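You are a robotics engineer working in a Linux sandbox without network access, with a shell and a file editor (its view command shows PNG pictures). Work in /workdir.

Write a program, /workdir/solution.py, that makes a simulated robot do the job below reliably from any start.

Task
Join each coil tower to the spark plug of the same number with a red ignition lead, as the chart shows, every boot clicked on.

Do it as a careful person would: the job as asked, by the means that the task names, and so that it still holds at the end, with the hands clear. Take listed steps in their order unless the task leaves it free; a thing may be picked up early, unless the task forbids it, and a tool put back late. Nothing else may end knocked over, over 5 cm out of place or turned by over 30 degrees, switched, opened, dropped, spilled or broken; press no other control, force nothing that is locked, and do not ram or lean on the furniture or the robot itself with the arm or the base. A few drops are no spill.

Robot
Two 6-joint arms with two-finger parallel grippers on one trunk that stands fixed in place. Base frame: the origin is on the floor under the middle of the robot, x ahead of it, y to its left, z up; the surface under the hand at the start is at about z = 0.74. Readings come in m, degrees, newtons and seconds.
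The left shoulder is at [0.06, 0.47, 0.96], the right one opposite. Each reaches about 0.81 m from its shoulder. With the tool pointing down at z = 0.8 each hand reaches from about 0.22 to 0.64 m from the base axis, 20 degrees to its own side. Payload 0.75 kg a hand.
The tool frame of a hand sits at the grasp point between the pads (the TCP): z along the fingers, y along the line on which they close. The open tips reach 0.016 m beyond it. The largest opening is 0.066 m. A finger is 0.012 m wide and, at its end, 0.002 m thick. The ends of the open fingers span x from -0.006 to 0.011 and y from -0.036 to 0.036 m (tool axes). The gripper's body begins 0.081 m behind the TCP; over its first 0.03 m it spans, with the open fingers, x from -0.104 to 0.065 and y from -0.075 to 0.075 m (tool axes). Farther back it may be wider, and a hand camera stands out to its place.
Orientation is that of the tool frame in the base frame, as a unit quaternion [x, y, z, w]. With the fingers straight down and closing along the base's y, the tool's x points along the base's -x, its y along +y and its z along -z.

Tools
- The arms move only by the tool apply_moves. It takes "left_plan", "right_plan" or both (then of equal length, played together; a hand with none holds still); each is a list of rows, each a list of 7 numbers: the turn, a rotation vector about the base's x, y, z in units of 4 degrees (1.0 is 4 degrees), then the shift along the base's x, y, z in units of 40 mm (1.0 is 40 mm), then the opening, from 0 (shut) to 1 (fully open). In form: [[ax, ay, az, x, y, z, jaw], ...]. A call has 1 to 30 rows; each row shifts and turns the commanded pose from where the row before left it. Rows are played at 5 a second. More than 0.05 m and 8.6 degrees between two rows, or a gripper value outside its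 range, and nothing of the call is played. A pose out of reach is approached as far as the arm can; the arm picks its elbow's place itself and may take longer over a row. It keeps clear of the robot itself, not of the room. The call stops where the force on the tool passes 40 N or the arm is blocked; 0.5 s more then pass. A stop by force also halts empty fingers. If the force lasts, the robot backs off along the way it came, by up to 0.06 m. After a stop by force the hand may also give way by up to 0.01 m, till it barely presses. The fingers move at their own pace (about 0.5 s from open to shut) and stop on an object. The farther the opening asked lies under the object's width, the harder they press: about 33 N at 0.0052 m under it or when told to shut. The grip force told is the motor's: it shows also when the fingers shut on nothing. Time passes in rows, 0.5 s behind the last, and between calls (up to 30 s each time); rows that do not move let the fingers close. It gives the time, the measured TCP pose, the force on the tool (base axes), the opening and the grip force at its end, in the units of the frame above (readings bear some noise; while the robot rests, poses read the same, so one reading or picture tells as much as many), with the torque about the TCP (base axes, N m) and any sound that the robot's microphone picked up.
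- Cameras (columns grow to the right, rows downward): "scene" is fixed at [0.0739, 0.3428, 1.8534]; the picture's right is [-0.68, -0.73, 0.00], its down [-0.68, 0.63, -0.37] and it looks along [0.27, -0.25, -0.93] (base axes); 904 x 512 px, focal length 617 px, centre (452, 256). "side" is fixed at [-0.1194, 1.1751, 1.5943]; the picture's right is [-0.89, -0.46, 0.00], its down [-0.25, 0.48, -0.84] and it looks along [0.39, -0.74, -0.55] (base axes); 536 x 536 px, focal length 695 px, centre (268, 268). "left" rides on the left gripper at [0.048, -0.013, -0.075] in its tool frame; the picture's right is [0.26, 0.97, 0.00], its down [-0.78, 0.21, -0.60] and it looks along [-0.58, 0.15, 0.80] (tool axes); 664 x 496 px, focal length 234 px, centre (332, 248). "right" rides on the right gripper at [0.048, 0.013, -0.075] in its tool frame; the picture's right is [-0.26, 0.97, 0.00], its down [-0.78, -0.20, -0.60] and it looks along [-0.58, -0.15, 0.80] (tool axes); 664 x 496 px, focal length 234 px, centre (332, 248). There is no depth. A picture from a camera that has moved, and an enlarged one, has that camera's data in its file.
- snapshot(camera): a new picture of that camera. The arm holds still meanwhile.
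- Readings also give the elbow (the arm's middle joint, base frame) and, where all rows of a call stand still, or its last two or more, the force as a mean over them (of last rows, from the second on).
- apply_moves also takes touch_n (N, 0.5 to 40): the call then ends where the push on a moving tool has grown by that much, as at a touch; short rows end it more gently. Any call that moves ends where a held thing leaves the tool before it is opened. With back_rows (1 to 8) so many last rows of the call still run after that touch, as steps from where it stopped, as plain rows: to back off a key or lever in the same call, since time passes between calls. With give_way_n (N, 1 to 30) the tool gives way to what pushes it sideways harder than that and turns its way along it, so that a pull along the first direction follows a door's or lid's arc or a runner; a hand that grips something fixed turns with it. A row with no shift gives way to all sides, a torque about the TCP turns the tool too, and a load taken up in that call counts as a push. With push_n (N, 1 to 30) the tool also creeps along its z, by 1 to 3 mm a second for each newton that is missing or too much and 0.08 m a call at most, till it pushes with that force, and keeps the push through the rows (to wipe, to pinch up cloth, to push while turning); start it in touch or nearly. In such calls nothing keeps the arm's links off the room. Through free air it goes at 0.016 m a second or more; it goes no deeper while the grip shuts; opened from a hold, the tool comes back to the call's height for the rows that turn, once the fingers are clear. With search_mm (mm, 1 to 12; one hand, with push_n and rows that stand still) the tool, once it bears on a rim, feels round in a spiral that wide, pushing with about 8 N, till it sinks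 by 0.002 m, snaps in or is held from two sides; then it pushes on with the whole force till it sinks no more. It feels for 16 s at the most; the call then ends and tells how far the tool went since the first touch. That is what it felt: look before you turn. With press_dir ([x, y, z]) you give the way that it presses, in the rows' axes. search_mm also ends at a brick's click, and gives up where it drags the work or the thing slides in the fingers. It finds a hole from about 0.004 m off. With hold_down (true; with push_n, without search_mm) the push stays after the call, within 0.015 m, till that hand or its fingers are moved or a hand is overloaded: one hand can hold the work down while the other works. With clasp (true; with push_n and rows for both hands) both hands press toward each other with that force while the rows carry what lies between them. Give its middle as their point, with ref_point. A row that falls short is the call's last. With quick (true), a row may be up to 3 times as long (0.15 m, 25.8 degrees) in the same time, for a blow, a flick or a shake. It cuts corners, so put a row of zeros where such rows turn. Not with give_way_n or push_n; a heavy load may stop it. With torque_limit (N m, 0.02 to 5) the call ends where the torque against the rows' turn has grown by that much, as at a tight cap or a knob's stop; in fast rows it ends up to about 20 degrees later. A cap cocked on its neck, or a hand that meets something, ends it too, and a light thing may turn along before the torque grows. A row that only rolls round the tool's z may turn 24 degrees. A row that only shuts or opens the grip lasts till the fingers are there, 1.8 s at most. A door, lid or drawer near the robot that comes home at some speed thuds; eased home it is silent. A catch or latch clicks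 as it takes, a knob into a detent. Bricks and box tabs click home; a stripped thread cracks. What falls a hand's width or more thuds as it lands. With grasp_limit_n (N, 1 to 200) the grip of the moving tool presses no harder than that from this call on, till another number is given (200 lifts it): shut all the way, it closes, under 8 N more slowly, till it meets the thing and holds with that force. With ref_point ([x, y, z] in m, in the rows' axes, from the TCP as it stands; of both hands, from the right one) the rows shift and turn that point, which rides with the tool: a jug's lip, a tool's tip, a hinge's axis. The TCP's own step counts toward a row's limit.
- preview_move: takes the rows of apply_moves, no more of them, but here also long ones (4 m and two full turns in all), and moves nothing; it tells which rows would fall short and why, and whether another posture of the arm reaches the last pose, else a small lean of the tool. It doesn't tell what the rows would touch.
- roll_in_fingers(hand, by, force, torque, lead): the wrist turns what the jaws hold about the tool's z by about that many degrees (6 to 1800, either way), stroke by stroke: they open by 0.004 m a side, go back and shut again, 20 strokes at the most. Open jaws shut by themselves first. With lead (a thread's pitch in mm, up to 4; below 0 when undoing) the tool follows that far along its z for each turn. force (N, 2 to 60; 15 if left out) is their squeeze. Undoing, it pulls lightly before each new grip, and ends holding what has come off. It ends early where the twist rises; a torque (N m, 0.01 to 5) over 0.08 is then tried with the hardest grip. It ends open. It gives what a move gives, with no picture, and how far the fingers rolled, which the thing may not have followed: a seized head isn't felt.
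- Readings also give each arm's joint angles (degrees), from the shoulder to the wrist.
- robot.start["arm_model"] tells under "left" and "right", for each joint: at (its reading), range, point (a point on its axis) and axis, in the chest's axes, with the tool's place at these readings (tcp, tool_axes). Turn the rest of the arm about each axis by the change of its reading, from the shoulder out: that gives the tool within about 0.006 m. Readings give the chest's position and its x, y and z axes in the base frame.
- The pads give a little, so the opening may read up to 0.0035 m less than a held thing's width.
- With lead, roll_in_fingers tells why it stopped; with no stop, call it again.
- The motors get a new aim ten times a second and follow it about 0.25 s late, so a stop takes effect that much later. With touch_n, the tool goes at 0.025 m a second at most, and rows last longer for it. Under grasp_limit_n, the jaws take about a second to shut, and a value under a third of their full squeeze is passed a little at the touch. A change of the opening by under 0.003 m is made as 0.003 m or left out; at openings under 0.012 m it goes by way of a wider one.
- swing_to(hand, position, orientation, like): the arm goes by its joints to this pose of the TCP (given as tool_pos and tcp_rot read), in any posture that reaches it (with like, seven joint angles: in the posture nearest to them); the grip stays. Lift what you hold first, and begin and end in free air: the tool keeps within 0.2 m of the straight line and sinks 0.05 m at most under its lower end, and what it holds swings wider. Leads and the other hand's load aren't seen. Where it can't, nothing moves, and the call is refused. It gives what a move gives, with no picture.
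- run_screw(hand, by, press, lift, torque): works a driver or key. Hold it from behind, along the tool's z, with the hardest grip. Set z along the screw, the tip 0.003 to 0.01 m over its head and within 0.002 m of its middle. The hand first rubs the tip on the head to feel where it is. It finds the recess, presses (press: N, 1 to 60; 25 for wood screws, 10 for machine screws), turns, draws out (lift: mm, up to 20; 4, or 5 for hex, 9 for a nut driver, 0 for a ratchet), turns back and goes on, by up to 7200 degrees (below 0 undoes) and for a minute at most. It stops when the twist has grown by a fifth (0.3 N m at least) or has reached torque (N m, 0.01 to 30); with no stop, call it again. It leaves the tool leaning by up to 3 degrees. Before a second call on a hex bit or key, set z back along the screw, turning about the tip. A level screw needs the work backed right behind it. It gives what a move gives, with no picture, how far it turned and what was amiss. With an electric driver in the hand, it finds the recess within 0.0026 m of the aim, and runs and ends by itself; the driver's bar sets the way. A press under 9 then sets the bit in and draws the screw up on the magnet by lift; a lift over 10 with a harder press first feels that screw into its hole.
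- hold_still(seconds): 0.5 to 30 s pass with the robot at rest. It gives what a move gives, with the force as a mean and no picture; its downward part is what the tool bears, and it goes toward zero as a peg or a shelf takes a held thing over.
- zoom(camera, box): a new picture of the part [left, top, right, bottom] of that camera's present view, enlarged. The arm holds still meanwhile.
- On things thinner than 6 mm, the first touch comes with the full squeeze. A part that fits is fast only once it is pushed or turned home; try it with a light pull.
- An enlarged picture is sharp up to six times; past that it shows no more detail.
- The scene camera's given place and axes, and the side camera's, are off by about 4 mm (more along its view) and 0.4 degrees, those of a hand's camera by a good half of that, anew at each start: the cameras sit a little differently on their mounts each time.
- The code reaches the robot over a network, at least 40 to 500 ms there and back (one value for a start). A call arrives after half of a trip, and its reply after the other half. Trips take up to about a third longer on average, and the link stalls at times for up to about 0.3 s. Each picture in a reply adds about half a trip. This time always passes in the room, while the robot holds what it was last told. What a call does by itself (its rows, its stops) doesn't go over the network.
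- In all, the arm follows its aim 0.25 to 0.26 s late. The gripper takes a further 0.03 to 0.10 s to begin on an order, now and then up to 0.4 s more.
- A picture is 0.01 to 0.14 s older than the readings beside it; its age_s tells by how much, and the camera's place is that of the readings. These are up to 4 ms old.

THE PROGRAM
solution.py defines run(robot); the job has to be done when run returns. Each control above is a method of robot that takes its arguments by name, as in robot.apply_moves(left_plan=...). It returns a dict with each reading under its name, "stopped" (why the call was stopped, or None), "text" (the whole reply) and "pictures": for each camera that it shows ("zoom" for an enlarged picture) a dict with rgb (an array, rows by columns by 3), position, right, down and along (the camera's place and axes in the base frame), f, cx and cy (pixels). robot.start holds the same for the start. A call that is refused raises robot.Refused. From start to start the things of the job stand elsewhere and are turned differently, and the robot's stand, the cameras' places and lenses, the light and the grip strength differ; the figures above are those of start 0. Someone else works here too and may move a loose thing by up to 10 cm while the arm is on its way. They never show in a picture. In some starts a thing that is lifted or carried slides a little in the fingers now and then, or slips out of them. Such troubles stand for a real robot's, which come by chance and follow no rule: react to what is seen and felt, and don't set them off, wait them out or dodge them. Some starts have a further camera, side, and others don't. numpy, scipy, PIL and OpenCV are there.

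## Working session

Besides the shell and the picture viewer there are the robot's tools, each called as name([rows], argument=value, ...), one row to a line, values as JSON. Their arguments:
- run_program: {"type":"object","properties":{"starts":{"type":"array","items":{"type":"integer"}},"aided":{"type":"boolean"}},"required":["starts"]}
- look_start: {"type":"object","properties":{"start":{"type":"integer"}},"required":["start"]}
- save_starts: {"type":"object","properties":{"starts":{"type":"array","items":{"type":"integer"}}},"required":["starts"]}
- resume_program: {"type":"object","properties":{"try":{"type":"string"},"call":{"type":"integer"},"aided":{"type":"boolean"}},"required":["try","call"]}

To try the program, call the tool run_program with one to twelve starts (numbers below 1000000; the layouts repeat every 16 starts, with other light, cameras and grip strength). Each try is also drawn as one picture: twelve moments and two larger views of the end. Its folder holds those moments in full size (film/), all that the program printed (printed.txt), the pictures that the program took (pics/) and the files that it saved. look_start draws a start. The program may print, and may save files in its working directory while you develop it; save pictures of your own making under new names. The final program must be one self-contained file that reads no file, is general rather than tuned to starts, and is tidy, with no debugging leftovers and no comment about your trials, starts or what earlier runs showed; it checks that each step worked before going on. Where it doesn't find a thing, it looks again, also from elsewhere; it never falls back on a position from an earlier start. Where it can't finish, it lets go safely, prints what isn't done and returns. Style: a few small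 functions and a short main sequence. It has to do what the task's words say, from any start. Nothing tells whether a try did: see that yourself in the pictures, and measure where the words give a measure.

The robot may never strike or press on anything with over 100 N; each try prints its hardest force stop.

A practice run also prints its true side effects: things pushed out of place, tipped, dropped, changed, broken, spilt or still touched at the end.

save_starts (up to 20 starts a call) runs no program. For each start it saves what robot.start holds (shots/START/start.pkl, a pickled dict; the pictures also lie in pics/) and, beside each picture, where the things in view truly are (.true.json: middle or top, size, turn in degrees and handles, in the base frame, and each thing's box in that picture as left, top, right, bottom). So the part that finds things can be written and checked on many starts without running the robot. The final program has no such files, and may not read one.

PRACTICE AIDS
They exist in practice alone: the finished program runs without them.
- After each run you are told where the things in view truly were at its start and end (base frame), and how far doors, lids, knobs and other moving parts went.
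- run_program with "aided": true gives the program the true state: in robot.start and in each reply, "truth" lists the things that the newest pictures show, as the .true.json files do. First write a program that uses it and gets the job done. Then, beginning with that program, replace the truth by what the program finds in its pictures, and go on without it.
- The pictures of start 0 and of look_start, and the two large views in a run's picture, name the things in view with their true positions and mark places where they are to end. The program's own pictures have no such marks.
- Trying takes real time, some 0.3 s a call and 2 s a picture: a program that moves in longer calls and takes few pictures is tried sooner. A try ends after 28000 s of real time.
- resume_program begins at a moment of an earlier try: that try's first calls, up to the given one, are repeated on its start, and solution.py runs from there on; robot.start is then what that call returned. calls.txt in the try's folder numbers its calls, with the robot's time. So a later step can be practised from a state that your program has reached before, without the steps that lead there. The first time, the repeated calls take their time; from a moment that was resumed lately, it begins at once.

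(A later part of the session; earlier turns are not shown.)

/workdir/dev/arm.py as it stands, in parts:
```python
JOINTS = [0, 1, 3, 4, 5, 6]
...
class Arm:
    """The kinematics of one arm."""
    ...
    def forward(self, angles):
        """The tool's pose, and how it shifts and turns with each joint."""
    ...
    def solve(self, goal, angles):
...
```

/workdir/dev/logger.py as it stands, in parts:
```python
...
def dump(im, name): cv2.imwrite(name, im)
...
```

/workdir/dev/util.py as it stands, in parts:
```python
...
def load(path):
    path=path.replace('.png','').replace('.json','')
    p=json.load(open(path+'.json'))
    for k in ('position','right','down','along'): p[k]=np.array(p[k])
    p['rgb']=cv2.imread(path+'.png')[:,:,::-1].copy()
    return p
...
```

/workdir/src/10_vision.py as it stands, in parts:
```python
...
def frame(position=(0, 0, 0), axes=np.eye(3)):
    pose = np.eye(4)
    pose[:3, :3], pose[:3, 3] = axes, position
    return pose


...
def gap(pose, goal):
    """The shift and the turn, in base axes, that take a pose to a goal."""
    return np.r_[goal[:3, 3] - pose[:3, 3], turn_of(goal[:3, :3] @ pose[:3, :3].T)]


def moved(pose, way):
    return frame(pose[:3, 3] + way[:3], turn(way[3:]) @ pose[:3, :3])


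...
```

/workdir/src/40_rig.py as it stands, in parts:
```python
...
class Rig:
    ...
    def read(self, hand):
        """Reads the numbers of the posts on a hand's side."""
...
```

```bash
cd /workdir && cat dev/e10.py dev/logger.py dev/full.py dev/arm.py mk.sh; ls runs; for s in 16 21; do echo; cat runs/018_start$s/printed.txt | cut -c1-200 | head -90; done
```

```text
exec(open('/workdir/dev/full.py').read())
def servo(hand, post, held, step, tag):
    d = (inv(post.pose) @ hand.pose @ held)[0, 3]
    try: hand.move(post.tool_for(hand, held, d + step), 0.004)
    except Trouble as t: return None
    finally: note('push', tag, hand, post, held)
    return d
def experiment(robot):
    hands = {name: Hand(robot, name) for name in ("left", "right")}
    for hand in hands.values(): hand.park()
    rig = Rig(robot); kind = BLACK if rig.pose[1, 3] > 0 else GREY; hand = hands[kind.hand]; rig.read(hand)
    view = survey(robot, rig, 'scene')
    gs = [choose_grasp(hands, rig, view, b, lambda: 0) for b in sorted(view.boots, key=lambda b: abs(b.pose[1, 3])) if b.kind is kind and b.pose[1, 3] * hand.side > 0]
    g = [g for g in gs if g and g.seats][0]
    pick(rig, g); held = g.held
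    posts = sorted([p for p in rig.posts if p.kind is kind], key=lambda p: abs(p.y))
    carry(hand, rig, posts[0].tool_for(hand, held, -0.075))
    pickle.dump((rig.pose, [(p.y, p.number, p.bias) for p in posts], kind.name, held, len(robot.log), hand.mount), open('state.pkl', 'wb'))
    for post in (posts[0], posts[2], posts[0]):
        hand.bias = post.bias
        hand.move(post.tool_for(hand, held, -0.075), 0.01)
        held = find_held(hand, kind, held); aim(hand, rig, post, held); hand.snapped = False
        for depth in (-0.012, -0.006, 0): hand.move(post.tool_for(hand, held, depth), 0.004)
        for i in range(24):
            if servo(hand, post, held, 0.003, 'in') is None or hand.snapped: break
        for i in range(30):
            d = servo(hand, post, held, -0.003, 'out')
            if d is None: return
            if d < 0.003: break


import pickle, time
np.set_printoptions(precision=4, suppress=True, linewidth=200)
class Logged:
    def __init__(s, robot):
        s.r, s.start, s.Refused, s.log = robot, robot.start, robot.Refused, []
    def __getattr__(s, name):
        def call(**kw):
            r = getattr(s.r, name)(**kw)
            s.log.append((name, kw, {k: v for k, v in r.items() if k != 'pictures'}))
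            if r.get('stopped'): print('STOP', len(s.log), r['stopped'])
            return r
        return call
    def save(s): pickle.dump((s.log, {k: v for k, v in s.start.items() if k != 'pictures'}), open('log.pkl', 'wb'))
def ypr(T):
    e = Rotation.from_matrix(T[:3, :3]).as_euler('ZXY', degrees=True); return np.round([e[0], -e[2], e[1]], 1)
def show(h, tag=''):
    print(tag, len(h.robot.log), h.name, 't', h.reply['time_s'], h.pose[:3, 3], ypr(h.pose @ DOWN), 'F', h.reading('force'), 'w', h.opening, h.reading('joint angles'))
def dump(im, name): cv2.imwrite(name, im)
def draw(parts,T,pic,hid=None,im=None,gamma=.7):
    if im is None: im=np.ascontiguousarray((255*(pic.rgb/255)**gamma).astype(np.uint8)[:,:,::-1])
    e=outline(parts,T,pic,hid)
    if len(e.points):
        t,w=match(e,T,pic,pic.blurred(.8),3);J,m=misfit(T,pic,e,t)
        for q,a,b in zip(pic.pixels(place(T,e.points[:,:3])),w,m): cv2.circle(im,tuple(np.round(q).astype(int)),1,(0,255,255) if a>.3 and abs(b)<1.2 else (255,0,255),-1)
    return im
def run(robot):
    robot = Logged(robot)
    try: experiment(robot)
    finally: robot.save()
N = [0]
def rel(A, B):
    D = inv(A) @ B; return f'{np.round(D[:3, 3] * 1000, 1)} {ypr(D)}'
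def dbg(im, tag):
    N[0] += 1; cv2.imwrite(f'd{N[0]:03d}_{tag}.jpg', im); return N[0]
def note(what, *a):
    if what == 'sight':
        y, fit, scores, pic, hid, rig, h = a; P = frame([0, y * MM, 0])
        print('sight', dbg(draw(rig.shape(), fit.pose, pic, hid), 'sight'), y, round(fit.share, 2), rel(rig.pose @ P, fit.pose @ P), np.round(list(scores.values()), 2), np.round(h.bias[:3] * 1000, 1), np.round(np.degrees(h.bias[3:]), 1), ypr(h.pose @ DOWN))
    else: note2(what, *a)
def paint(o):
    L = o.layers; grid = np.mgrid[:520, :1040].transpose(1, 2, 0) * CELL + CORNER; im = np.zeros((520, 1040, 3), np.uint8)
    for p, h in o.views[::-1]:
        px = p.pixels(np.dstack([grid, np.full(grid.shape[:2], LEAD_LEVEL)])); m = p.holds(px, -1); im[m] = sample(p.rgb, px)[m][:, ::-1]
    c = lambda p: tuple(int(v) for v in np.round((np.asarray(p)[:2] - CORNER) / CELL)[::-1])
    for b in o.boots: cv2.arrowedLine(im, c(place(b.pose, [-b.kind.length, 0, 0])), c(b.pose[:3, 3]), (255, 255, 0) if b.kind is GREY else (0, 255, 255), 1)
    return im, c
def crop(im): return np.ascontiguousarray(im[::-1, ::-1][130:500, 120:-120])
S = {'boots': []}
def note2(what, *a):
    if what == 'boot': S['boots'].append(f'{a[0].name[0]}{a[2].max():.2f}')
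    if what == 'view':
        view, robot = a; im, c = paint(view)
        print('\nVIEW', dbg(crop(im), 'view'), 'call', len(robot.log), 't', robot.log[-1][2].get('time_s'), ' '.join(S['boots'])); S['boots'] = []
    if what == 'partner':
        view, ends, other, costs, totals = a; im, c = paint(view)
        for i, e in enumerate(ends):
            j = np.argmin(totals) if i == 0 else costs[i].argmin()
            cv2.polylines(im, [np.array([c(q) for q in view.dev[id(e), j]])], False, (255, 255, 255) if i == 0 else (255, 0, 0), 1)
            if i == 0: n = (len(view.dev[id(e), j]) - 1) * STEP
        print('partner', dbg(crop(im), 'partner'), np.round(costs[0], 1), 'totals', np.round(np.array(totals) - min(totals), 1), 'len', round(n, 3))
    if what == 'grasp':
        cost, g = a; print('grasp', g.hand.name, g.boot.kind.name, 'cost', round(cost, 2), 'seats', g.seats, 'back', round(g.back, 3), np.round(g.boot.pose[:2, 3], 3), ypr(g.tool @ DOWN), 'stretch', round(g.hand.stretch(g.tool), 3))
    if what == 'fit':
        tag, shape, guess, score, fit, pic, hid = a
        print(tag, dbg(draw(shape, fit.pose, pic, hid), tag), round(score, 2), round(fit.share, 2), rel(guess, fit.pose))
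    if what == 'pose':
        tag, h, goal = a; print(tag, len(h.robot.log), rel(goal @ DOWN, h.pose @ DOWN) if tag == 'down' else '', 'z', round(h.pose[2, 3], 4), 'w', h.opening, h.reading('force'))
    if what == 'aim':
        rig, post, fit, pic, hid = a; P = frame([0, post.y * MM, 0])
        print('aim', dbg(draw(rig.shape(), fit.pose, pic, hid), 'aim'), post, round(fit.share, 2), rel(rig.pose @ P, fit.pose @ P))
    if what == 'push':
        f, h, post, held = a; B = inv(post.pose) @ h.pose @ held
        print('  push', len(h.robot.log), f, np.round(B[:3, 3] * 1000, 1), ypr(B), h.reading('force'), h.opening, h.reply.get('heard') or '')
def experiment(robot): real_run(robot)
def experiment(robot):
    import sys, io
    out, sys.stdout = sys.stdout, io.StringIO()
    try: real_run(robot)
    finally:
        text, sys.stdout = sys.stdout.getvalue(), out
        open('trace.txt', 'w').write(text)
        keep = [l[:60] for l in text.split('\n') if l and not l.lstrip().startswith(('sight', 'VIEW', 'grasp ', 'lying', 'down', 'lifted', 'held', 'aim', 'push', 'partner'))]
        print('views', text.count('VIEW'), 'snaps', text.count(' snap'), '|', ' | '.join(keep[-12:]))
JOINTS = [0, 1, 3, 4, 5, 6]
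SLACK = np.radians([0.29, 0.65, 0.59, 0.27, 0.22, 0.35])
class Arm:
    """The kinematics of one arm."""

    def __init__(self, model, chest):
        self.zero, self.limits = np.radians(model["at"])[JOINTS], np.radians(model["range"])[JOINTS]
        self.points, self.axes = np.array(model["point"])[JOINTS] + chest, unit(np.array(model["axis"])[JOINTS])
        self.tool = frame(np.add(model["tcp"], chest), Rotation.from_matrix(np.transpose(model["tool_axes"])).as_matrix())

    def forward(self, angles):
        """The tool's pose, and how it shifts and turns with each joint."""
        pose, axes, points = np.eye(4), [], []
        for axis, point, angle in zip(self.axes, self.points, angles - self.zero):
            axes.append(pose[:3, :3] @ axis)
            points.append(place(pose, point))
            pose = pose @ frame(point, turn(axis * angle)) @ frame(-point)
        pose = pose @ self.tool
        return pose, np.r_[np.cross(axes, pose[:3, 3] - points).T, np.transpose(axes)]

    def solve(self, goal, angles):
        for _ in range(30):
            pose, slope = self.forward(angles)
            miss = gap(pose, goal)
            if norm(miss) < 1e-5:
                break
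            step = np.linalg.solve(slope.T @ slope + 1e-6 * np.eye(6), slope.T @ miss)
            angles = angles + step * min(1, 0.4 / np.abs(step).max())
        return angles


#!/bin/sh
# mk.sh eN : dev build with logger ; mk.sh : final build
cd /workdir
if [ -n "$1" ]; then cat src/*.py | sed 's/^def run(robot):/def real_run(robot):/' > solution.py; cat dev/logger.py dev/$1.py >> solution.py; else cat src/*.py | grep -v "# DEV$" > solution.py; fi
python3 -m py_compile solution.py && wc -l solution.py
002_start0
003_start0
004_start0
005_start0
006_start0
007_start0
008_start2
009_start0
010_start0
011_start0
012_start16
012_start17
012_start18
012_start19
013_start20
013_start21
013_start22
013_start25
013_start26
014_start21
015_start21
016_start21
017_start16
017_start21
018_start16
018_start21

sight 1 -170 0.74 [ -5.9 -13.4  -2.6] [-5.4 -1.4  2.2] [0.26 0.17 0.25 0.93] [0. 0. 0.] [0. 0. 0.] [ 0.6 22.1 -0.1]
sight 2 -125 0.66 [0.4 0.3 0.2] [ 0.2  0.1 -0.2] [0.41 0.66 0.94 0.23] [4.3 7.9 0.7] [-2.3 -1.3  5.4] [ 0.3 22.4 -0.6]
sight 3 -80 0.76 [ 1.1 -0.6 -0.8] [ 0.3 -0.8  0. ] [0.48 0.94 0.7  0.18] [4.  7.8 0.7] [-2.1 -1.1  5.2] [-0.4 22.2 12.1]
sight 4 -35 0.79 [ 1.7 -0.   0. ] [ 0.2 -1.  -0. ] [0.93 0.4  0.3  0.13] [2.6 8.7 0.5] [-2.2 -1.9  4.9] [-0.1 21.8 28.3]
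grasp right plug cost 0.15 seats True back 0 [ 0.453 -0.215] [-30.  22.   0.] stretch 0.431
grasp right plug cost 0.0 seats True back 0 [ 0.595 -0.238] [-7.5 22.   0. ] stretch 0.493
lying 5 0.92 0.83 [-0.4  1.9  1.1] [ 2.3 -1.7 -0. ]
down 24 [-1.2 -2.3 -0.5] [ 0.2 -0.2 -0.4] z 0.7584 w 0.0357 [-2.4 -1.3  6.3]
lifted 26  z 0.8188 w 0.0113 [ 0.   0.4 -4.5]
held 6 0.92 0.8 [ 0.5 -0.   1.8] [ 0.2  0.2 -0. ]
aim 7 plug 1 0.6 [ 0.3  0.3 -0. ] [0.  0.  0.1]
  push 35 in [ 2.8 -0.6 -0.1] [-0.2 -0.  27.9] [-6.3 -5.9  0.7] 0.0168 
  push 36 in [ 5.7 -0.3 -0.3] [ 0.1 -0.1 28. ] [-6.2 -6.2  0.5] 0.0168 
  push 37 in [ 8.5 -0.2 -0. ] [ 0.1 -0.1 28. ] [-6.7 -6.1  1.2] 0.0168 
  push 38 in [9.5 0.9 0.1] [-0.1 -0.4 28. ] [-9.1 -9.   3. ] 0.0168 
  push 39 in [13.7  0.5 -0. ] [ 0.1  0.3 28.1] [-5.7 -5.1  1.4] 0.0168 
  push 40 in [14.   0.9 -0.4] [-0.   0.1 28. ] [-10.2  -8.6   2.5] 0.0168 
  push 41 in [14.5  1.8 -1.4] [ 0.2 -0.4 28. ] [-10.6  -9.    2.9] 0.0168 
  push 42 in [15.   1.6 -1.6] [ 0.4 -0.  27.6] [-10.2  -7.6   3.7] 0.0168 
  push 43 in [15.1  1.8 -1.5] [ 0.2 -0.3 27.6] [-10.5  -8.4   2.1] 0.0168 
  push 44 in [15.1  1.8 -1.5] [ 0.2 -0.3 27.6] [-11.   -8.    1.2] 0.0168 
  push 45 in [15.9  2.1 -1.5] [-0.4 -0.4 28.1] [-8.8 -4.6  1.6] 0.0168 
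  push 46 in [16.   2.1 -1.4] [-0.2 -0.3 28.1] [-9.2 -4.3  0.5] 0.0168 
  push 47 in [16.6  2.  -1.2] [ 0.4 -0.1 28. ] [-9.3 -2.6 -1.3] 0.0168 
  push 48 in [16.6  2.  -1.2] [ 0.4 -0.1 28. ] [-10.3  -3.3  -1.4] 0.0168 
  push 49 in [16.7  1.9 -1.2] [ 0.4 -0.  27.9] [-11.5  -5.   -1.7] 0.0168 
  push 50 in [17.8  1.5 -1. ] [ 0.3 -0.  27.8] [-12.9  -5.7  -2.7] 0.0168 
  push 51 in [18.5  1.4 -0.6] [ 0.2  0.1 28. ] [-11.7  -4.3  -2.1] 0.0168 
  push 52 in [20.6  1.2 -0.4] [-0.1  0.2 28.1] [-13.1  -7.4  -3.2] 0.0168 
  push 53 in [20.9  1.3 -0.3] [-0.1 -0.1 27.7] [-16.8  -9.2  -2.3] 0.0168 
  push 54 in [22.1  1.2 -0.5] [-0.1 -0.4 27.6] [-19.3 -10.1  -0.8] 0.0168 
  push 55 in [22.7  1.7 -0.3] [ 0.2 -0.4 28. ] [-16.   -6.2   0.7] 0.0168 
  push 56 in [23.1  1.8 -0.4] [-0.  -0.5 28.2] [-16.8  -6.1   0.4] 0.0168 
  push 57 in [23.3  1.7 -0.5] [ 0.  -0.3 28. ] [-20.6  -7.6   1.9] 0.0168 
  push 58 in [23.7  1.7 -0.6] [ 0.2 -0.2 28. ] [-27.1 -14.6   3.6] 0.0168 
  push 59 out [23.7  1.5 -0.6] [-0.  0. 28.] [-16.6  -3.6   0.3] 0.0168 
  push 60 out [24.3  1.4 -0.6] [ 0.2  0.5 28.3] [-11.1   2.2   3.9] 0.0168 
  push 61 out [24.3  1.2 -0.4] [ 0.5  1.  28.6] [-3.3 10.9 -2.5] 0.0168 
  push 62 out [23.9  0.2  0.1] [ 0.5  0.9 28.3] [ 2.7 14.3 -6.2] 0.0168 
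  push 63 out [23.6 -0.6  1.1] [ 0.5  0.6 28.1] [ 3.2 14.7 -8.5] 0.0168 
  push 64 out [23.6 -0.9  1.2] [ 0.   0.5 28.1] [ 7.7 19.  -9.5] 0.0168 
  push 65 out [23.1 -1.2  1.3] [-0.3  0.1 28.2] [  6.6  17.5 -12.1] 0.0168 
  push 66 out [23.2 -1.2  1.5] [-0.2  0.3 28.5] [ 15.9  27.5 -12.8] 0.0168 
  push 67 out [23.2 -1.3  1.5] [-0.1  0.4 28.5] [ 13.1  25.9 -13.1] 0.0168 
  push 68 out [23.  -1.5  1.7] [-0.   0.4 28.2] [ 14.5  25.6 -13.8] 0.0168 
  push 69 out [22.8 -1.7  1.9] [-0.1 -0.  28.1] [ 15.4  25.5 -13. ] 0.0168 
  push 70 out [22.7 -1.9  1.9] [-0.2  0.1 28. ] [ 16.4  25.5 -12.3] 0.0168 
STOP 71 stopped in row 1 (right hand): the force on the tool passed its limit at 40 N (the readings are from after the stop); the commanded pose is now the measured one
  push 71 out [22.5 -1.3  1.9] [-0.2  0.2 28.1] [ 1.1  0.5 -2.9] 0.0168 

sight 1 165 0.79 [-1.7 -5.6  1.1] [-4.8  0.6  3.1] [0.18 0.24 0.22 1.  ] [0. 0. 0.] [0. 0. 0.] [-0.7 22.3 -0.2]
sight 2 125 0.72 [ 0.2  0.2 -0. ] [-0.1 -0.  -0. ] [1.   0.49 0.41 0.21] [ 1.9  1.8 -0.4] [-3.1  0.7  4.8] [ 0.5 21.9 -0.3]
sight 3 85 0.73 [ 0.4  0.5 -0.3] [0.2 0.1 0. ] [0.42 0.8  0.99 0.32] [ 1.7  1.5 -0.4] [-3.1  0.7  4.9] [-0.2 21.9  0.2]
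sight 4 45 0.69 [-0.3  0.   0.1] [ 0.1 -0.  -0.1] [0.48 0.99 0.69 0.29] [ 1.3  1.2 -0. ] [-3.1  0.8  4.7] [-0.5 21.9  0.2]
grasp left tower cost 0.0 seats True back 0 [0.5  0.32] [30. 22.  0.] stretch 0.409
grasp left tower cost 0.0 seats True back 0 [0.589 0.426] [-15.  22.   0.] stretch 0.438
lying 5 0.66 0.76 [-0.5  2.5  0.6] [ 0.8 -1.9  0. ]
down 25 [-1.4 -0.4 -0.3] [-0.1 -0.2 -0. ] z 0.7586 w 0.0361 [-6.   0.8  7.1]
lifted 27  z 0.8207 w 0.0186 [-0.2  0.9 -3.2]
held 6 0.82 0.81 [1.2 0.1 1.5] [ 0.2  0.  -0. ]
aim 7 tower 2 0.67 [-0.1  0.1 -0.2] [-0.1  0.   0.1]
  push 37 in [ 1.8 -0.  -0.5] [-0.4  0.2  0.2] [-4.8  5.3  1.3] 0.0186 
  push 38 in [ 5.9 -0.1  0.8] [ 0.2  0.2 -0.1] [-5.8  6.6  1.1] 0.0186 
  push 39 in [ 6.9 -0.6 -0.2] [ 0.5 -0.4  0.1] [-6.1  7.3  2.4] 0.0186 
  push 40 in [ 7.4 -0.9 -0.7] [ 0.2 -0.4 -0. ] [-4.7  1.   4.6] 0.0186 
  push 41 in [ 8.2 -0.9 -1.7] [-0.3 -0.1  0.1] [-3.9  2.3  4.7] 0.0186 
  push 42 in [10.7 -0.4 -1.2] [-0.6  0.1  0.1] [-6.5  3.9  2.7] 0.0186 
  push 43 in [10.8 -0.5 -1.2] [-0.1 -0.2  0.1] [-10.7  10.6   3. ] 0.0186 
  push 44 in [12.2 -0.6 -1.1] [-0.2 -0.5  0.2] [-11.7  11.9   1.4] 0.0186 
  push 45 in [13.4 -0.5 -1.2] [-0.1 -0.4  0. ] [-8.7  5.3 -0.4] 0.0186 
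  push 46 in [13.4 -0.5 -1.3] [ 0.1 -0.4 -0. ] [-11.8   8.3   2. ] 0.0186 
  push 47 in [13.7 -0.6 -1.3] [ 0.1 -0.4 -0. ] [-17.8  14.6   1.5] 0.0186 
  push 48 in [13.9 -0.6 -1.3] [-0.  -0.4  0.1] [-15.6  12.5   2.3] 0.0186 
  push 49 in [14.2 -0.7 -1. ] [ 0.  -0.1  0.2] [-20.8  17.4   4.9] 0.0186 
  push 50 in [14.4 -0.7 -1. ] [-0.1 -0.1  0.4] [-19.2  14.7   4.8] 0.0186 
  push 51 in [14.6 -0.8 -1. ] [-0.3 -0.2  0.4] [-21.6  17.4   4.2] 0.0186 
  push 52 in [15.2 -0.9 -0.9] [-0.1 -0.2  0.3] [-22.4  16.6   6.4] 0.0186 
  push 53 in [15.5 -1.  -0.9] [ 0.  -0.3  0.2] [-29.1  23.8   6.3] 0.0186 
STOP 54 stopped in row 1 (left hand): the force on the tool passed its limit at 40 N (the readings are from after the stop); the commanded pose is now the measured one
  push 54 in [15.5 -0.5 -0.8] [ 0.  -0.5  0.2] [-0.4  0.7  3.6] 0.0186 
  push 55 out [15.6 -0.2 -1. ] [ 0.1 -0.   0.1] [ 4.5 -6.   2.4] 0.0186 
  push 56 out [15.5 -0.1 -0.8] [-0.3  0.6 -0.4] [ 8.6 -9.5 -0.2] 0.0186 
  push 57 out [14.7  0.5 -0.3] [ 0.1  0.3 -0.3] [ 9.1 -5.6 -6.1] 0.0186 
  push 58 out [13.   0.3 -0.2] [ 0.1  0.2 -0.2] [ 8.6 -6.9 -3.3] 0.0186 
  push 59 out [ 3.4  1.7 -3.3] [ 0.1 -1.   0.9] [ 4.1 -4.9 -1.7] 0.0186 
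  push 60 out [-0.9  1.1 -4.5] [-0.2 -0.7  1. ] [ 6.7 -7.6 -2.5] 0.0186 
  push 61 out [-3.1 -0.7  0.7] [ 0.2  0.2 -0.2] [ 5.8 -6.8 -3.3] 0.0186 
held 8 0.82 0.81 [-0.  -0.   0.9] [-0.2  2.5  0. ]
aim 9 tower 1 0.81 [-0.3  0.3 -0.7] [ 0.  0. -0.]
  push 69 in [ 2.5 -0.1 -0.2] [-0.2 -0.3  0.3] [-3.6  3.9  1.5] 0.0186 
  push 70 in [ 5.5 -0.2 -0.3] [-0.1  0.1 -0.1] [-4.   4.   0.7] 0.0186 
  push 71 in [ 7.6 -0.5 -0.1] [-0.   0.2 -0.3] [-6.3  6.1  2.2] 0.0186 
  push 72 in [ 7.7 -0.5 -0. ] [-0.2 -0.3  0.2] [-9.   8.2  4.3] 0.0186 
  push 73 in [ 8.  -1.  -0.4] [-0.  -0.6  0.4] [-11.8   9.    4.7] 0.0186 
  push 74 in [13.6 -0.4 -0.1] [ 0.3  0.2 -0.4] [-5.3  3.4  5. ] 0.0186 
  push 75 in [13.7 -0.4 -0.1] [-0.3  0.1 -0.1] [-11.1   7.8   4. ] 0.0186 
  push 76 in [14.2 -0.4 -0.4] [-0.3 -0.3  0.3] [-13.4   9.5   7.5] 0.0186 
  push 77 in [14.6 -0.5 -0.7] [-0.  -0.5  0.5] [-16.9  11.5   8.9] 0.0186 
  push 78 in [15.  -0.6 -1. ] [ 0.2 -0.4  0.3] [-16.6   8.5  10.2] 0.0186 
  push 79 in [15.5 -1.  -1.2] [-0.1 -0.4  0.1] [-18.4   8.5  13.2] 0.0186 
  push 80 in [15.6 -1.  -1.3] [-0.1 -0.4  0.1] [-18.8   8.6  13.8] 0.0186 
  push 81 in [15.8 -1.1 -1.5] [-0.1 -0.4  0. ] [-20.1   9.9  14.2] 0.0186 
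  push 82 in [16.  -1.1 -1.5] [-0.2 -0.3  0.1] [-25.5  15.4  14.2] 0.0186 
  push 83 in [16.  -1.  -1.4] [ 0.  -0.3  0. ] [-24.8  11.   11.7] 0.0186 
  push 84 in [16.2 -1.  -1.5] [-0.1 -0.3  0. ] [-28.2  16.2  12.1] 0.0186 
  push 85 in [16.3 -0.9 -1.6] [-0.3 -0.2  0.1] [-29.5  14.7  12.2] 0.0186 
  push 86 in [16.9 -1.2 -1.5] [-0.3 -0.1  0.1] [-31.7  19.   11. ] 0.0186 
  push 87 in [19.9 -0.8 -2.1] [-0.3 -0.   0.1] [-29.   16.4   7.3] 0.0191 
  push 88 in [22.2 -1.  -2.5] [-0.3  0.1 -0. ] [-30.4  16.6   5.4] 0.0189 
  push 89 in [23.8 -0.8 -2.4] [-0.3 -0.  -0. ] [-28.1  14.6   2.1] 0.0184 
  push 90 in [24.5 -0.7 -2.4] [ 0.  -0.4  0.1] [-31.4  16.7   1.7] 0.0184 
  push 91 in [25.9 -0.7 -2.4] [-0.  -0.4  0.3] [-27.4  13.6   0.7] 0.0184 
  push 92 in [28.7 -0.7 -2.1] [-0.1 -0.3  0.4] [-30.8  15.5  -0.3] 0.0184 snap
  push 93 out [31.3 -0.5 -2.4] [ 0.1  0.3 -0.2] [-16.7   1.4   1.7] 0.0186 
  push 94 out [31.3 -0.4 -2.3] [ 0.2  0.4 -0.2] [-15.4   1.4  -2.2] 0.0184 
  push 95 out [31.1 -0.4 -2.3] [-0.   0.3 -0.3] [-6.7 -6.9 -7.9] 0.0184 
  push 96 out [30.9 -0.3 -2.2] [-0.4  0.3 -0.3] [ -3.2  -9.2 -12.3] 0.0184 
  push 97 out [30.7 -0.3 -2.1] [-0.2  0.4 -0.3] [  1.  -11.5 -17.1] 0.0184 
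  push 98 out [30.6 -0.2 -2.1] [-0.1  0.4 -0.3] [  5.1 -15.5 -21.3] 0.0184 
  push 99 out [30.4  0.  -1.2] [ 0.   0.2 -0.2] [  9.9 -20.  -27.2] 0.0184 
  push 100 out [30.3  0.  -1.2] [ 0.   0.1 -0.2] [ 16.7 -25.5 -24.9] 0.0184 
STOP 101 stopped in row 1 (left hand): the force on the tool passed its limit at 40 N (the readings are from after the stop); the commanded pose is now the measured one
  push 101 out [30.6 -0.1 -1.3] [ 0.1  0.1 -0.4] [ 0.3  1.6 -3.5] 0.0184 
```

```bash
cd /workdir && cat dev/lib.py && cat > dev/k1.py <<'E'
import sys,pickle
exec(open('/workdir/dev/lib.py').read()); exec(open('/workdir/dev/arm.py').read())
np.set_printoptions(precision=2,suppress=True,linewidth=220)
def table(run,side):
    log,start=pickle.load(open(f'/workdir/runs/{run}/log.pkl','rb'))
    arm=Arm(start['arm_model'][side],np.array([0,0.0002,0.96]))
    P=lambda r: frame(r[side+'_tool_pos'],Rotation.from_quat(r[side+'_tcp_rot']).as_matrix())
    cmd=P(start); out=[]
    for i,(name,kw,r) in enumerate(log):
        if name!='apply_moves' or side+'_plan' not in kw: continue
        for row in kw[side+'_plan']: cmd=moved(cmd,np.r_[np.array(row[3:6])*.04,np.radians(np.array(row[:3])*4)])
        if r['stopped'] or 'push_n' in kw: cmd=P(r)
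        q=np.radians(r[side+'_joint angles'])[JOINTS]; q=arm.solve(P(r),q); T,J=arm.forward(q)
        qc=arm.solve(cmd,q); tau=-J.T@np.r_[r[side+'_force'],r[side+'_moment']]
        out.append((i+1,q,qc,tau,J,r,kw))
    return out
if __name__=='__main__':
  for run,side,a,b in (('018_start16','right',30,72),('018_start21','left',64,102)):
    t=table(run,side); D=[];Tq=[]
    for i,q,qc,tau,J,r,kw in t:
        if a<=i<=b:
            print(i,np.degrees(q),np.degrees(qc-q),tau); 
            if not r['stopped']: D.append(qc-q);Tq.append(tau)
    D=np.array(D);Tq=np.array(Tq)
    for j in range(6):
        k,c=np.polyfit(D[:,j],Tq[:,j],1); print(j,'K',round(k,1),'c',round(c,2),'rms',round(np.std(Tq[:,j]-k*D[:,j]-c),3))
E
python3 dev/k1.py
```

```text
import sys,glob,pickle,json,time; sys.path.insert(0,'/workdir/dev')
exec(''.join(open(f).read() for f in sorted(glob.glob('/workdir/src/*.py'))))
import util
np.set_printoptions(precision=3,suppress=True,linewidth=200)
def bgr(pic,gamma=.7): return np.ascontiguousarray((255*(pic.rgb/255)**gamma).astype(np.uint8)[:,:,::-1])
def draw(parts,T,pic,hid=None,im=None,gamma=.7):
    if im is None: im=bgr(pic,gamma)
    e=outline(parts,T,pic,hid)
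    if len(e.points):
        t,w=match(e,T,pic,pic.blurred(.8),3);J,m=misfit(T,pic,e,t)
        for q,a,b in zip(pic.pixels(place(T,e.points[:,:3])),w,m): cv2.circle(im,tuple(np.round(q).astype(int)),1,(0,255,255) if a>.3 and abs(b)<1.2 else (255,0,255),-1)
    return im
def pic(f): return Picture(util.load(f))
def ypr(T):
    e=Rotation.from_matrix(T[:3,:3]).as_euler('ZXY',degrees=True); return np.array([e[0],-e[2],e[1]])
30 [52.89 49.46 70.67 -2.13 25.2  65.3 ] [ 0.27 -0.6  -0.95 -1.36  0.69  1.42] [ 0.11 -0.8  -1.99 -0.01 -1.06 -0.02]
32 [50.98 49.79 69.63 -1.09 26.01 63.29] [ 0.12 -0.9  -0.4  -0.85  0.28  0.76] [-0.33 -0.77 -2.19 -0.03 -1.19  0.01]
33 [50.26 50.15 68.78  0.05 26.39 61.59] [ 0.18 -0.82 -0.5  -0.81  0.25  0.76] [-0.38 -0.71 -2.26 -0.03 -1.25 -0.01]
34 [49.92 51.08 67.03  0.48 27.22 60.92] [ 0.1  -0.91 -0.39 -0.57  0.18  0.47] [-0.31 -0.44 -2.15 -0.06 -1.25 -0.02]
35 [49.62 51.34 66.39  0.63 27.7  60.64] [ 0.09 -0.92 -0.33 -0.25 -0.01  0.08] [-0.59 -0.89 -2.29 -0.08 -1.28 -0.02]
36 [49.29 51.71 65.73  1.63 27.87 59.33] [ 0.16 -0.87 -0.46 -0.63  0.06  0.52] [-0.46 -1.01 -2.36 -0.02 -1.29  0.02]
37 [49.07 52.07 64.94  1.87 28.31 58.94] [ 0.21 -0.8  -0.58 -0.99  0.1   0.92] [-0.69 -0.63 -2.19 -0.09 -1.29 -0.01]
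38 [49.04 52.44 64.04  2.04 29.06 58.93] [ 0.08 -0.71 -0.59 -1.26 -0.21  0.95] [-0.56  0.01 -2.54 -0.07 -1.64 -0.05]
39 [48.82 52.85 63.5   1.5  28.74 59.11] [ 0.08 -0.89 -0.33 -0.93 -0.07  0.67] [-0.62 -0.26 -1.66 -0.11 -1.03 -0.02]
40 [48.82 53.05 63.1   1.54 29.1  59.08] [-0.25 -0.67 -0.89 -0.26  0.33 -0.18] [-1.26 -0.4  -2.84 -0.15 -1.78 -0.03]
41 [48.59 53.43 62.36  3.02 29.78 57.42] [-0.37 -0.79 -0.81 -1.07  0.12  0.63] [-1.23 -0.23 -2.83 -0.19 -1.83 -0.09]
42 [48.7  53.54 62.19  2.03 29.89 58.13] [-0.64 -0.93 -0.72 -0.85 -0.12  0.65] [-1.77  0.39 -2.26 -0.26 -1.66 -0.01]
43 [48.66 53.62 61.93  2.35 30.21 57.99] [-0.9  -1.08 -0.51 -0.94 -0.6   0.79] [-1.55 -0.71 -3.01 -0.17 -1.88  0.01]
44 [48.66 53.62 61.93  2.35 30.21 57.99] [-1.17 -1.22 -0.33 -1.01 -1.08  0.92] [-1.96 -1.54 -3.6  -0.37 -2.23 -0.09]
45 [48.62 53.68 61.9   2.45 29.88 58.48] [-1.4  -1.42 -0.12 -1.19 -1.22  0.55] [-2.34 -0.7  -2.34 -0.41 -1.6  -0.07]
46 [48.63 53.67 61.95  2.33 29.78 58.46] [-1.72 -1.49 -0.2  -1.1  -1.16  0.01] [-2.52 -1.39 -2.74 -0.54 -1.69 -0.21]
47 [48.5  53.68 61.92  2.83 29.8  57.37] [-1.91 -1.55 -0.29 -1.51 -1.09  0.56] [-3.46 -2.45 -3.14 -0.59 -1.78 -0.08]
48 [48.5  53.68 61.92  2.83 29.8  57.37] [-2.13 -1.52 -0.57 -1.96 -0.91  1.12] [-3.62 -2.53 -3.35 -0.69 -1.81 -0.15]
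49 [48.54 53.68 61.9   2.47 29.84 57.66] [-2.39 -1.48 -0.84 -2.05 -0.76  1.37] [-3.58 -2.99 -3.99 -0.62 -2.1  -0.07]
50 [48.47 53.81 61.56  2.33 30.14 57.82] [-2.59 -1.55 -0.82 -1.99 -0.89  1.46] [-3.99 -3.87 -4.78 -0.68 -2.44 -0.05]
51 [48.4  53.76 61.69  2.44 29.82 57.79] [-2.81 -1.41 -1.26 -1.93 -0.52  1.42] [-3.97 -3.39 -4.23 -0.69 -2.29 -0.08]
52 [48.35 54.01 61.24  1.93 29.86 58.47] [-3.03 -1.41 -1.46 -1.29 -0.1   0.59] [-3.34 -4.43 -5.36 -0.58 -2.71 -0.05]
53 [48.29 54.23 60.51  2.16 30.86 58.14] [-3.35 -1.31 -1.58 -0.7  -0.34 -0.19] [-4.35 -4.46 -6.11 -0.71 -3.26 -0.04]
54 [48.13 54.51 59.85  2.57 31.5  57.58] [-3.55 -1.45 -1.13 -0.49 -1.18 -0.43] [-5.09 -3.82 -6.16 -0.86 -3.47 -0.1 ]
55 [47.94 54.51 59.95  3.61 31.14 56.42] [-3.65 -1.41 -1.12 -1.22 -1.49  0.33] [-5.17 -2.37 -4.49 -0.83 -2.86 -0.09]
56 [47.93 54.54 59.94  3.62 30.99 56.65] [-3.78 -1.3  -1.31 -2.01 -1.55  0.83] [-5.6  -2.66 -4.76 -0.99 -2.99 -0.16]
57 [47.97 54.6  59.86  3.27 31.04 56.94] [-3.99 -1.2  -1.49 -2.39 -1.62  0.97] [-6.85 -2.26 -5.22 -1.21 -3.43 -0.17]
58 [47.96 54.63 59.86  3.2  30.94 56.85] [-4.19 -1.09 -1.77 -2.66 -1.55  1.17] [-7.02 -2.5  -7.13 -1.19 -4.61 -0.13]
59 [48.07 54.61 59.91  2.48 30.85 57.7 ] [-4.1  -1.91 -0.21 -2.76 -2.31  1.3 ] [-6.74 -2.45 -4.26 -1.18 -2.71 -0.09]
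60 [48.08 54.45 60.56  2.2  29.76 57.9 ] [-4.03 -2.56  0.63 -2.51 -1.95  1.18] [-6.55  1.35 -0.46 -1.11 -0.86 -0.07]
61 [48.1  54.23 61.18  2.02 28.95 57.92] [-4.01 -2.9   0.67 -2.   -0.67  0.9 ] [-6.55 -0.78  0.66 -1.1   0.51 -0.05]
62 [48.06 54.06 61.29  2.04 29.29 57.75] [-3.93 -3.05  0.58 -1.55  0.28  0.81] [-5.13 -2.04  1.28 -0.79  1.31  0.05]
63 [47.97 53.86 61.36  2.43 29.68 57.26] [-3.73 -3.07  0.55 -1.55  0.79  1.32] [-5.09 -3.34  0.7  -0.63  1.28  0.17]
64 [48.04 53.88 61.24  1.92 29.87 58.17] [-3.58 -3.17  0.79 -1.05  1.02  0.95] [-4.89 -3.01  2.1  -0.51  2.18  0.3 ]
65 [47.99 53.84 61.17  2.36 30.18 58.05] [-3.38 -3.23  1.11 -0.98  0.92  0.7 ] [-4.62 -4.92  0.69 -0.5   1.72  0.21]
66 [47.98 53.64 61.75  2.46 29.37 57.96] [-3.14 -3.17  1.01 -0.99  1.53  0.55] [-4.45 -3.46  4.12 -0.61  3.54  0.14]
67 [47.96 53.63 61.78  2.55 29.35 57.76] [-2.87 -3.09  0.86 -1.11  2.15  0.61] [-5.05 -3.82  3.45 -0.69  3.33  0.11]
68 [47.99 53.63 61.64  2.3  29.69 57.85] [-2.64 -3.    0.84 -0.98  2.44  0.58] [-4.16 -4.1   3.46 -0.58  3.48  0.07]
69 [47.9  53.65 61.41  2.76 30.2  57.44] [-2.31 -2.95  1.1  -1.34  2.21  0.99] [-3.71 -3.45  3.95 -0.47  3.72  0.13]
70 [47.98 53.64 61.41  2.31 30.23 57.96] [-2.04 -2.93  1.43 -1.21  1.91  0.87] [-3.32 -2.85  4.44 -0.47  3.95  0.14]
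71 [48.04 53.64 61.5   2.21 29.98 58.09] [0. 0. 0. 0. 0. 0.] [ 0.4  -1.68 -0.73  0.03 -0.08 -0.06]
0 K 76.1 c -0.59 rms 0.445
1 K 51.1 c -0.53 rms 1.313
2 K 190.6 c -0.91 rms 1.054
3 K 25.0 c 0.05 rms 0.236
4 K 92.5 c -0.66 rms 1.162
5 K 1.3 c -0.03 rms 0.106
64 [ 54.22  37.03  88.31 -23.92  44.82  63.41] [-0.58  0.99 -0.95  0.4   0.5  -0.61] [-0.   -0.64 -1.9  -0.27 -0.97 -0.07]
66 [ 51.68  39.14  85.35 -23.09  46.06  60.81] [-0.52  0.94 -0.65  0.26  0.23 -0.52] [-0.18 -0.37 -1.87 -0.27 -1.11 -0.03]
67 [ 51.22  39.62  84.6  -22.99  46.02  60.37] [-0.57  0.98 -0.7   0.36  0.3  -0.91] [ 0.02 -0.36 -2.09 -0.25 -1.23 -0.01]
68 [ 50.61  40.38  83.11 -22.36  46.91  58.76] [-0.55  0.88 -0.47  0.13 -0.14 -0.58] [ 0.03 -0.55 -1.92 -0.23 -1.1  -0.02]
69 [ 50.39  40.73  82.44 -22.23  47.12  58.25] [-0.57  0.71 -0.12 -0.07 -0.64 -0.16] [ 0.17 -0.12 -1.48 -0.13 -1.02 -0.01]
70 [ 50.15  40.85  82.34 -22.38  46.58  58.31] [-0.59  0.72 -0.24  0.03 -0.42 -0.22] [ 0.   -0.62 -1.85 -0.2  -1.08  0.05]
71 [ 49.96  40.97  82.07 -22.29  46.42  58.19] [-0.68  0.92 -0.73  0.2   0.17 -0.58] [ 0.02 -0.16 -2.33 -0.27 -1.49 -0.04]
72 [ 49.92  41.27  81.33 -21.85  47.41  57.42] [-0.92  1.07 -0.93  0.01 -0.08 -0.48] [-0.13  0.51 -2.78 -0.32 -2.   -0.09]
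73 [ 49.9   41.58  80.68 -21.49  48.1   57.14] [-1.16  0.91 -0.5  -0.49 -1.02 -0.14] [-0.84  0.29 -3.53 -0.63 -2.42 -0.12]
74 [ 49.44  41.66  80.75 -22.    46.9   57.67] [-0.96  0.71 -0.21 -0.49 -0.74 -0.35] [-0.5   1.62 -0.71 -0.24 -1.06 -0.11]
75 [ 49.39  41.66  80.7  -21.84  46.98  56.8 ] [-1.19  1.12 -1.08 -0.33 -0.14 -0.53] [-1.    0.13 -3.27 -0.66 -2.16 -0.11]
76 [ 49.37  42.05  79.89 -21.59  47.93  56.42] [-1.4   1.17 -1.17 -0.44 -0.47 -0.32] [-1.2   1.6  -3.15 -0.63 -2.55 -0.1 ]
77 [ 49.36  42.32  79.35 -21.41  48.52  56.4 ] [-1.66  1.   -0.84 -0.67 -1.36 -0.19] [-1.78  1.68 -4.09 -0.87 -3.22 -0.04]
78 [ 49.35  42.36  79.36 -21.51  48.35  56.71] [-1.94  0.84 -0.61 -0.8  -2.05 -0.42] [-2.63  2.37 -3.27 -1.12 -3.07 -0.14]
79 [ 49.25  42.35  79.43 -21.33  48.03  56.33] [-2.16  0.74 -0.55 -1.06 -2.4  -0.34] [-3.25  3.79 -2.81 -1.16 -3.19 -0.17]
80 [ 49.24  42.37  79.41 -21.33  48.03  56.32] [-2.41  0.68 -0.58 -1.32 -2.71 -0.31] [-3.37  3.94 -2.87 -1.3  -3.3  -0.16]
81 [ 49.2   42.37  79.44 -21.25  47.89  56.26] [-2.63  0.63 -0.67 -1.65 -2.88 -0.24] [-3.32  3.78 -3.46 -1.41 -3.69 -0.18]
82 [ 49.21  42.37  79.51 -21.39  47.76  56.27] [-2.87  0.61 -0.86 -1.82 -2.9  -0.2 ] [-3.19  2.81 -5.83 -1.66 -4.86 -0.23]
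83 [ 49.22  42.38  79.47 -21.41  47.83  56.51] [-3.14  0.61 -1.08 -1.97 -2.96 -0.44] [-4.66  1.76 -5.58 -2.07 -4.38 -0.17]
84 [ 49.19  42.39  79.47 -21.4   47.79  56.36] [-3.38  0.6  -1.3  -2.11 -2.99 -0.54] [-3.8   1.22 -7.33 -2.16 -5.36 -0.31]
85 [ 49.17  42.37  79.53 -21.4   47.7   56.13] [-3.62  0.64 -1.63 -2.23 -2.92 -0.44] [-4.96  1.13 -7.39 -2.36 -5.35 -0.18]
86 [ 49.17  42.44  79.4  -21.52  47.69  56.19] [-3.85  0.62 -1.87 -2.25 -2.81 -0.41] [-4.05  0.01 -9.06 -2.43 -6.07 -0.3 ]
87 [ 48.92  42.76  78.96 -21.56  47.67  55.95] [-3.89  0.37 -1.83 -2.18 -2.63 -0.24] [-4.02 -1.65 -9.1  -2.27 -5.74 -0.18]
88 [ 48.74  43.01  78.59 -21.53  47.58  55.75] [-3.99  0.2  -2.07 -1.96 -2.12 -0.3 ] [-4.58 -2.52 -9.67 -2.44 -5.58 -0.14]
89 [ 48.55  43.18  78.19 -21.29  47.79  55.36] [-4.09  0.13 -2.46 -1.87 -1.63 -0.32] [-4.52 -3.82 -9.6  -2.41 -5.13 -0.11]
90 [ 48.47  43.48  77.46 -20.93  48.59  55.22] [-4.25 -0.05 -2.49 -2.07 -1.83 -0.41] [ -4.95  -4.53 -10.84  -2.67  -5.72  -0.1 ]
91 [ 48.38  43.69  77.06 -20.91  48.82  54.94] [-4.4  -0.35 -2.26 -2.21 -2.23 -0.34] [-4.62 -4.68 -9.85 -2.58 -5.25 -0.07]
92 [ 48.2   44.01  76.42 -20.97  49.08  54.59] [-4.48 -0.8  -1.73 -2.21 -2.78 -0.12] [ -5.19  -5.57 -11.09  -2.71  -5.68  -0.02]
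93 [ 47.99  43.95  76.79 -21.33  48.    55.16] [-4.14 -1.64 -0.71 -2.14 -2.51  0.06] [-5.56 -1.56 -4.12 -2.05 -2.17 -0.02]
94 [ 48.02  43.91  76.89 -21.5   47.9   55.43] [-4.01 -2.16 -0.4  -1.72 -1.93 -0.48] [-5.12 -3.2  -4.63 -2.07 -1.81 -0.09]
95 [ 47.96  43.83  77.   -21.26  47.79  55.01] [-3.82 -2.58 -0.21 -1.53 -1.23 -0.61] [-5.18 -4.5  -2.41 -1.73  0.06 -0.08]
96 [ 47.91  43.69  77.25 -21.16  47.52  54.62] [-3.56 -2.89 -0.22 -1.48 -0.28 -0.28] [-4.9  -6.07 -2.17 -1.71  0.86 -0.07]
97 [ 47.99  43.69  77.28 -21.41  47.58  54.97] [-3.36 -3.21 -0.22 -1.23  0.61 -0.25] [-4.47 -7.85 -1.95 -1.58  1.7   0.06]
98 [ 48.01  43.69  77.28 -21.43  47.6   55.1 ] [-3.16 -3.55 -0.19 -0.96  1.48 -0.33] [-4.58 -9.15 -1.2  -1.44  2.68  0.09]
99 [ 47.99  43.66  77.06 -21.18  48.05  54.94] [-2.93 -3.86  0.07 -0.94  1.88 -0.24] [ -4.65 -11.22  -0.64  -1.43   3.85   0.09]
100 [ 47.97  43.67  76.99 -21.03  48.17  54.8 ] [-2.67 -4.23  0.48 -1.06  2.13  0.02] [-4.31 -8.66  2.87 -1.    5.39  0.06]
101 [ 47.89  43.64  77.07 -20.88  47.92  54.79] [0. 0. 0. 0. 0. 0.] [ 0.81 -2.08 -1.38  0.03 -0.38 -0.02]
0 K 81.1 c 0.62 rms 0.537
1 K 116.0 c -1.05 rms 1.91
2 K 244.2 c -0.46 rms 1.223
3 K 53.2 c -0.32 rms 0.23
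4 K 94.9 c -0.4 rms 1.333
5 K 5.2 c -0.05 rms 0.094
```

```bash
cd /workdir && cat > dev/k2.py <<'E'
exec(open('/workdir/dev/k1.py').read().split("if __name__")[0])
from scipy.optimize import least_squares
sets=[[t for t in table(run,side) if a<=t[0]<=b]+[side] for run,side,a,b in (('018_start16','right',30,70),('018_start21','left',32,53),('018_start21','left',64,100))]
def res(x,show=False):
    K=np.exp(x[:6]); out=[]
    for n,s in enumerate(sets):
        side=s[-1]; R=[]
        for i,q,qc,tau,J,r,kw in s[:-1]:
            W=-np.linalg.solve(J@J.T+np.exp(x[6])*np.diag([0,0,0,1,1,1]),J@(K*(qc-q)))
            R.append(W-np.r_[r[side+'_force'],r[side+'_moment']])
        R=np.array(R); R-=R.mean(0); out.append(R[:,:3].ravel())
        if show: print(R.std(0))
    return np.concatenate(out)
f=least_squares(res,np.log([80,200,230,50,90,8,1.])); print(np.exp(f.x)); res(f.x,True)
for s in sets:
  for t in s[:-1:3]: print(t[0],np.array(t[5][s[-1]+'_force']),np.array(t[5][s[-1]+'_moment']))
E
python3 dev/k2.py
```

```text
[ 61.37 115.45 140.59 202.55 150.14 107.8    3.57]
[1.82 2.07 2.54 0.18 0.22 0.13]
[1.85 2.56 1.64 0.24 0.28 0.18]
[1.5  2.34 2.54 0.2  0.26 0.3 ]
30 [-4.2 -5.7  0.5] [ 0.03 -0.04 -0.03]
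34 [-6.3 -6.7  1.5] [ 0.07 -0.06 -0.03]
37 [-6.7 -6.1  1.2] [ 0.03 -0.05 -0.03]
40 [-10.2  -8.6   2.5] [ 0.02 -0.14 -0.1 ]
43 [-10.5  -8.4   2.1] [ 0.01 -0.11 -0.04]
46 [-9.2 -4.3  0.5] [-0.1   0.18 -0.2 ]
49 [-11.5  -5.   -1.7] [0.1  0.11 0.02]
52 [-13.1  -7.4  -3.2] [0.13 0.11 0.06]
55 [-16.   -6.2   0.7] [-0.22  0.26 -0.07]
58 [-27.1 -14.6   3.6] [ 0.01  0.24 -0.03]
61 [-3.3 10.9 -2.5] [0.08 0.22 0.09]
64 [ 7.7 19.  -9.5] [ 0.09 -0.15  0.32]
67 [ 13.1  25.9 -13.1] [ 0.25 -0.23  0.12]
70 [ 16.4  25.5 -12.3] [ 0.4  -0.27  0.2 ]
32 [-3.9  6.5  1.4] [-0.11 -0.05  0.04]
36 [-4.7  6.6  1.2] [-0.03 -0.08  0.03]
39 [-6.1  7.3  2.4] [-0.05 -0.07  0.05]
42 [-6.5  3.9  2.7] [ 0.02 -0.07  0.09]
45 [-8.7  5.3 -0.4] [0.12 0.15 0.13]
48 [-15.6  12.5   2.3] [0.07 0.26 0.3 ]
51 [-21.6  17.4   4.2] [0.31 0.2  0.33]
64 [-4.   4.3  0.3] [-0.08 -0.09  0.04]
68 [-4.4  4.4  0.8] [-0.02 -0.04  0.01]
71 [-6.3  6.1  2.2] [-0.05 -0.08  0.02]
74 [-5.3  3.4  5. ] [0.1  0.03 0.15]
77 [-16.9  11.5   8.9] [-0.05 -0.1   0.02]
80 [-18.8   8.6  13.8] [0.3  0.34 0.29]
83 [-24.8  11.   11.7] [0.3  0.49 0.3 ]
86 [-31.7  19.   11. ] [0.   0.27 0.32]
89 [-28.1  14.6   2.1] [0.02 0.08 0.13]
92 [-30.8  15.5  -0.3] [0.06 0.08 0.04]
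95 [-6.7 -6.9 -7.9] [0.2  0.14 0.16]
98 [  5.1 -15.5 -21.3] [-0.13 -0.06 -0.14]
```

```bash
cd /workdir && cat > dev/e11.py <<'E'
exec(open('/workdir/dev/arm.py').read())
def experiment(robot):
    log, start = pickle.load(open('/workdir/runs/018_start21/log.pkl', 'rb')); side = 'left'
    arm = Arm(start['arm_model'][side], np.array([0, 0.0002, 0.96]))
    r = log[100][2]; q = np.radians(r[side + '_joint angles'])[JOINTS]; T, J = arm.forward(q)
    K = np.array([72, 200, 230, 58, 78, 10.]); cmd = T; out = []
    dirs = [(1, 0, 0), (0, 1, 0), (0, -1, 0), (0, 0, 1), (0, 0, -1), (.7, .7, 0), (.7, -.7, 0), (.7, 0, .7), (.7, 0, -.7), (1, 0, 0)]
    for d in dirs:
        for F in (6, 11, 16, 21, 10, 0):
            dq = J[:3].T @ (np.array(d) * F) / K; goal = arm.forward(q + dq)[0]; way = gap(cmd, goal); cmd = goal
            rows = [[*np.degrees(way[3:]) / 4 / 3, *way[:3] / .04 / 3, 0]] * 3 + [[0] * 7] * 3
            r = robot.apply_moves(left_plan=np.array(rows).tolist())
            out.append((d, F, q + dq, r['left_joint angles'], r['left_force'], r['left_moment'], r['left_tool_pos'], r['left_tcp_rot']))
            pickle.dump(out, open('id.pkl', 'wb'))
            if r['stopped']: return
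E
./mk.sh e11
```

```text
1044 solution.py
```

resume_program(try="018_start21", call=101, aided=true)

```text
start 21: the program ran to its end; ended at 179 s after 34 calls; force stops 2, the hardest at 40 N; side effects: ht lead2 coil is still touched; picture: runs/019_start21/film.png
truly, at the start (base frame, m): red ignition lead middle [0.413, 0.435, 0.744]; grey coil boot middle [0.564, 0.432, 0.75], turned -103.0 degrees; black plug boot middle [0.542, 0.371, 0.749], turned -103.0 degrees; red ignition lead middle [0.366, 0.206, 0.744]; grey coil boot middle [0.477, 0.309, 0.75], turned -59.0 degrees; black plug boot middle [0.503, 0.25, 0.749], turned -59.0 degrees; red ignition lead middle [0.416, -0.349, 0.744]; grey coil boot middle [0.56, -0.304, 0.75], turned -84.0 degrees; black plug boot middle [0.559, -0.368, 0.749], turned -84.0 degrees; red ignition lead middle [0.374, -0.503, 0.744]; grey coil boot middle [0.502, -0.423, 0.75], turned -69.0 degrees; black plug boot middle [0.517, -0.485, 0.749], turned -69.0 degrees
truly, at the end (base frame, m): red ignition lead middle [0.413, 0.435, 0.744]; grey coil boot middle [0.564, 0.432, 0.75], turned -103.0 degrees; black plug boot middle [0.542, 0.371, 0.749], turned -103.0 degrees; red ignition lead middle [0.311, 0.073, 0.755]; grey coil boot middle [0.457, 0.095, 0.79], turned -90.0 degrees; black plug boot middle [0.419, 0.141, 0.75], turned -46.0 degrees; red ignition lead middle [0.416, -0.349, 0.744]; grey coil boot middle [0.56, -0.304, 0.75], turned -84.0 degrees; black plug boot middle [0.559, -0.368, 0.749], turned -84.0 degrees; red ignition lead middle [0.374, -0.503, 0.744]; grey coil boot middle [0.502, -0.423, 0.75], turned -69.0 degrees; black plug boot middle [0.517,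 -0.485, 0.749], turned -69.0 degrees; ignition lead chart middle [0.724, -0.014, 0.873], turned -87.0 degrees
STOP 34 stopped in row 4 (left hand): the arm was blocked; the commanded pose is now the measured one
```

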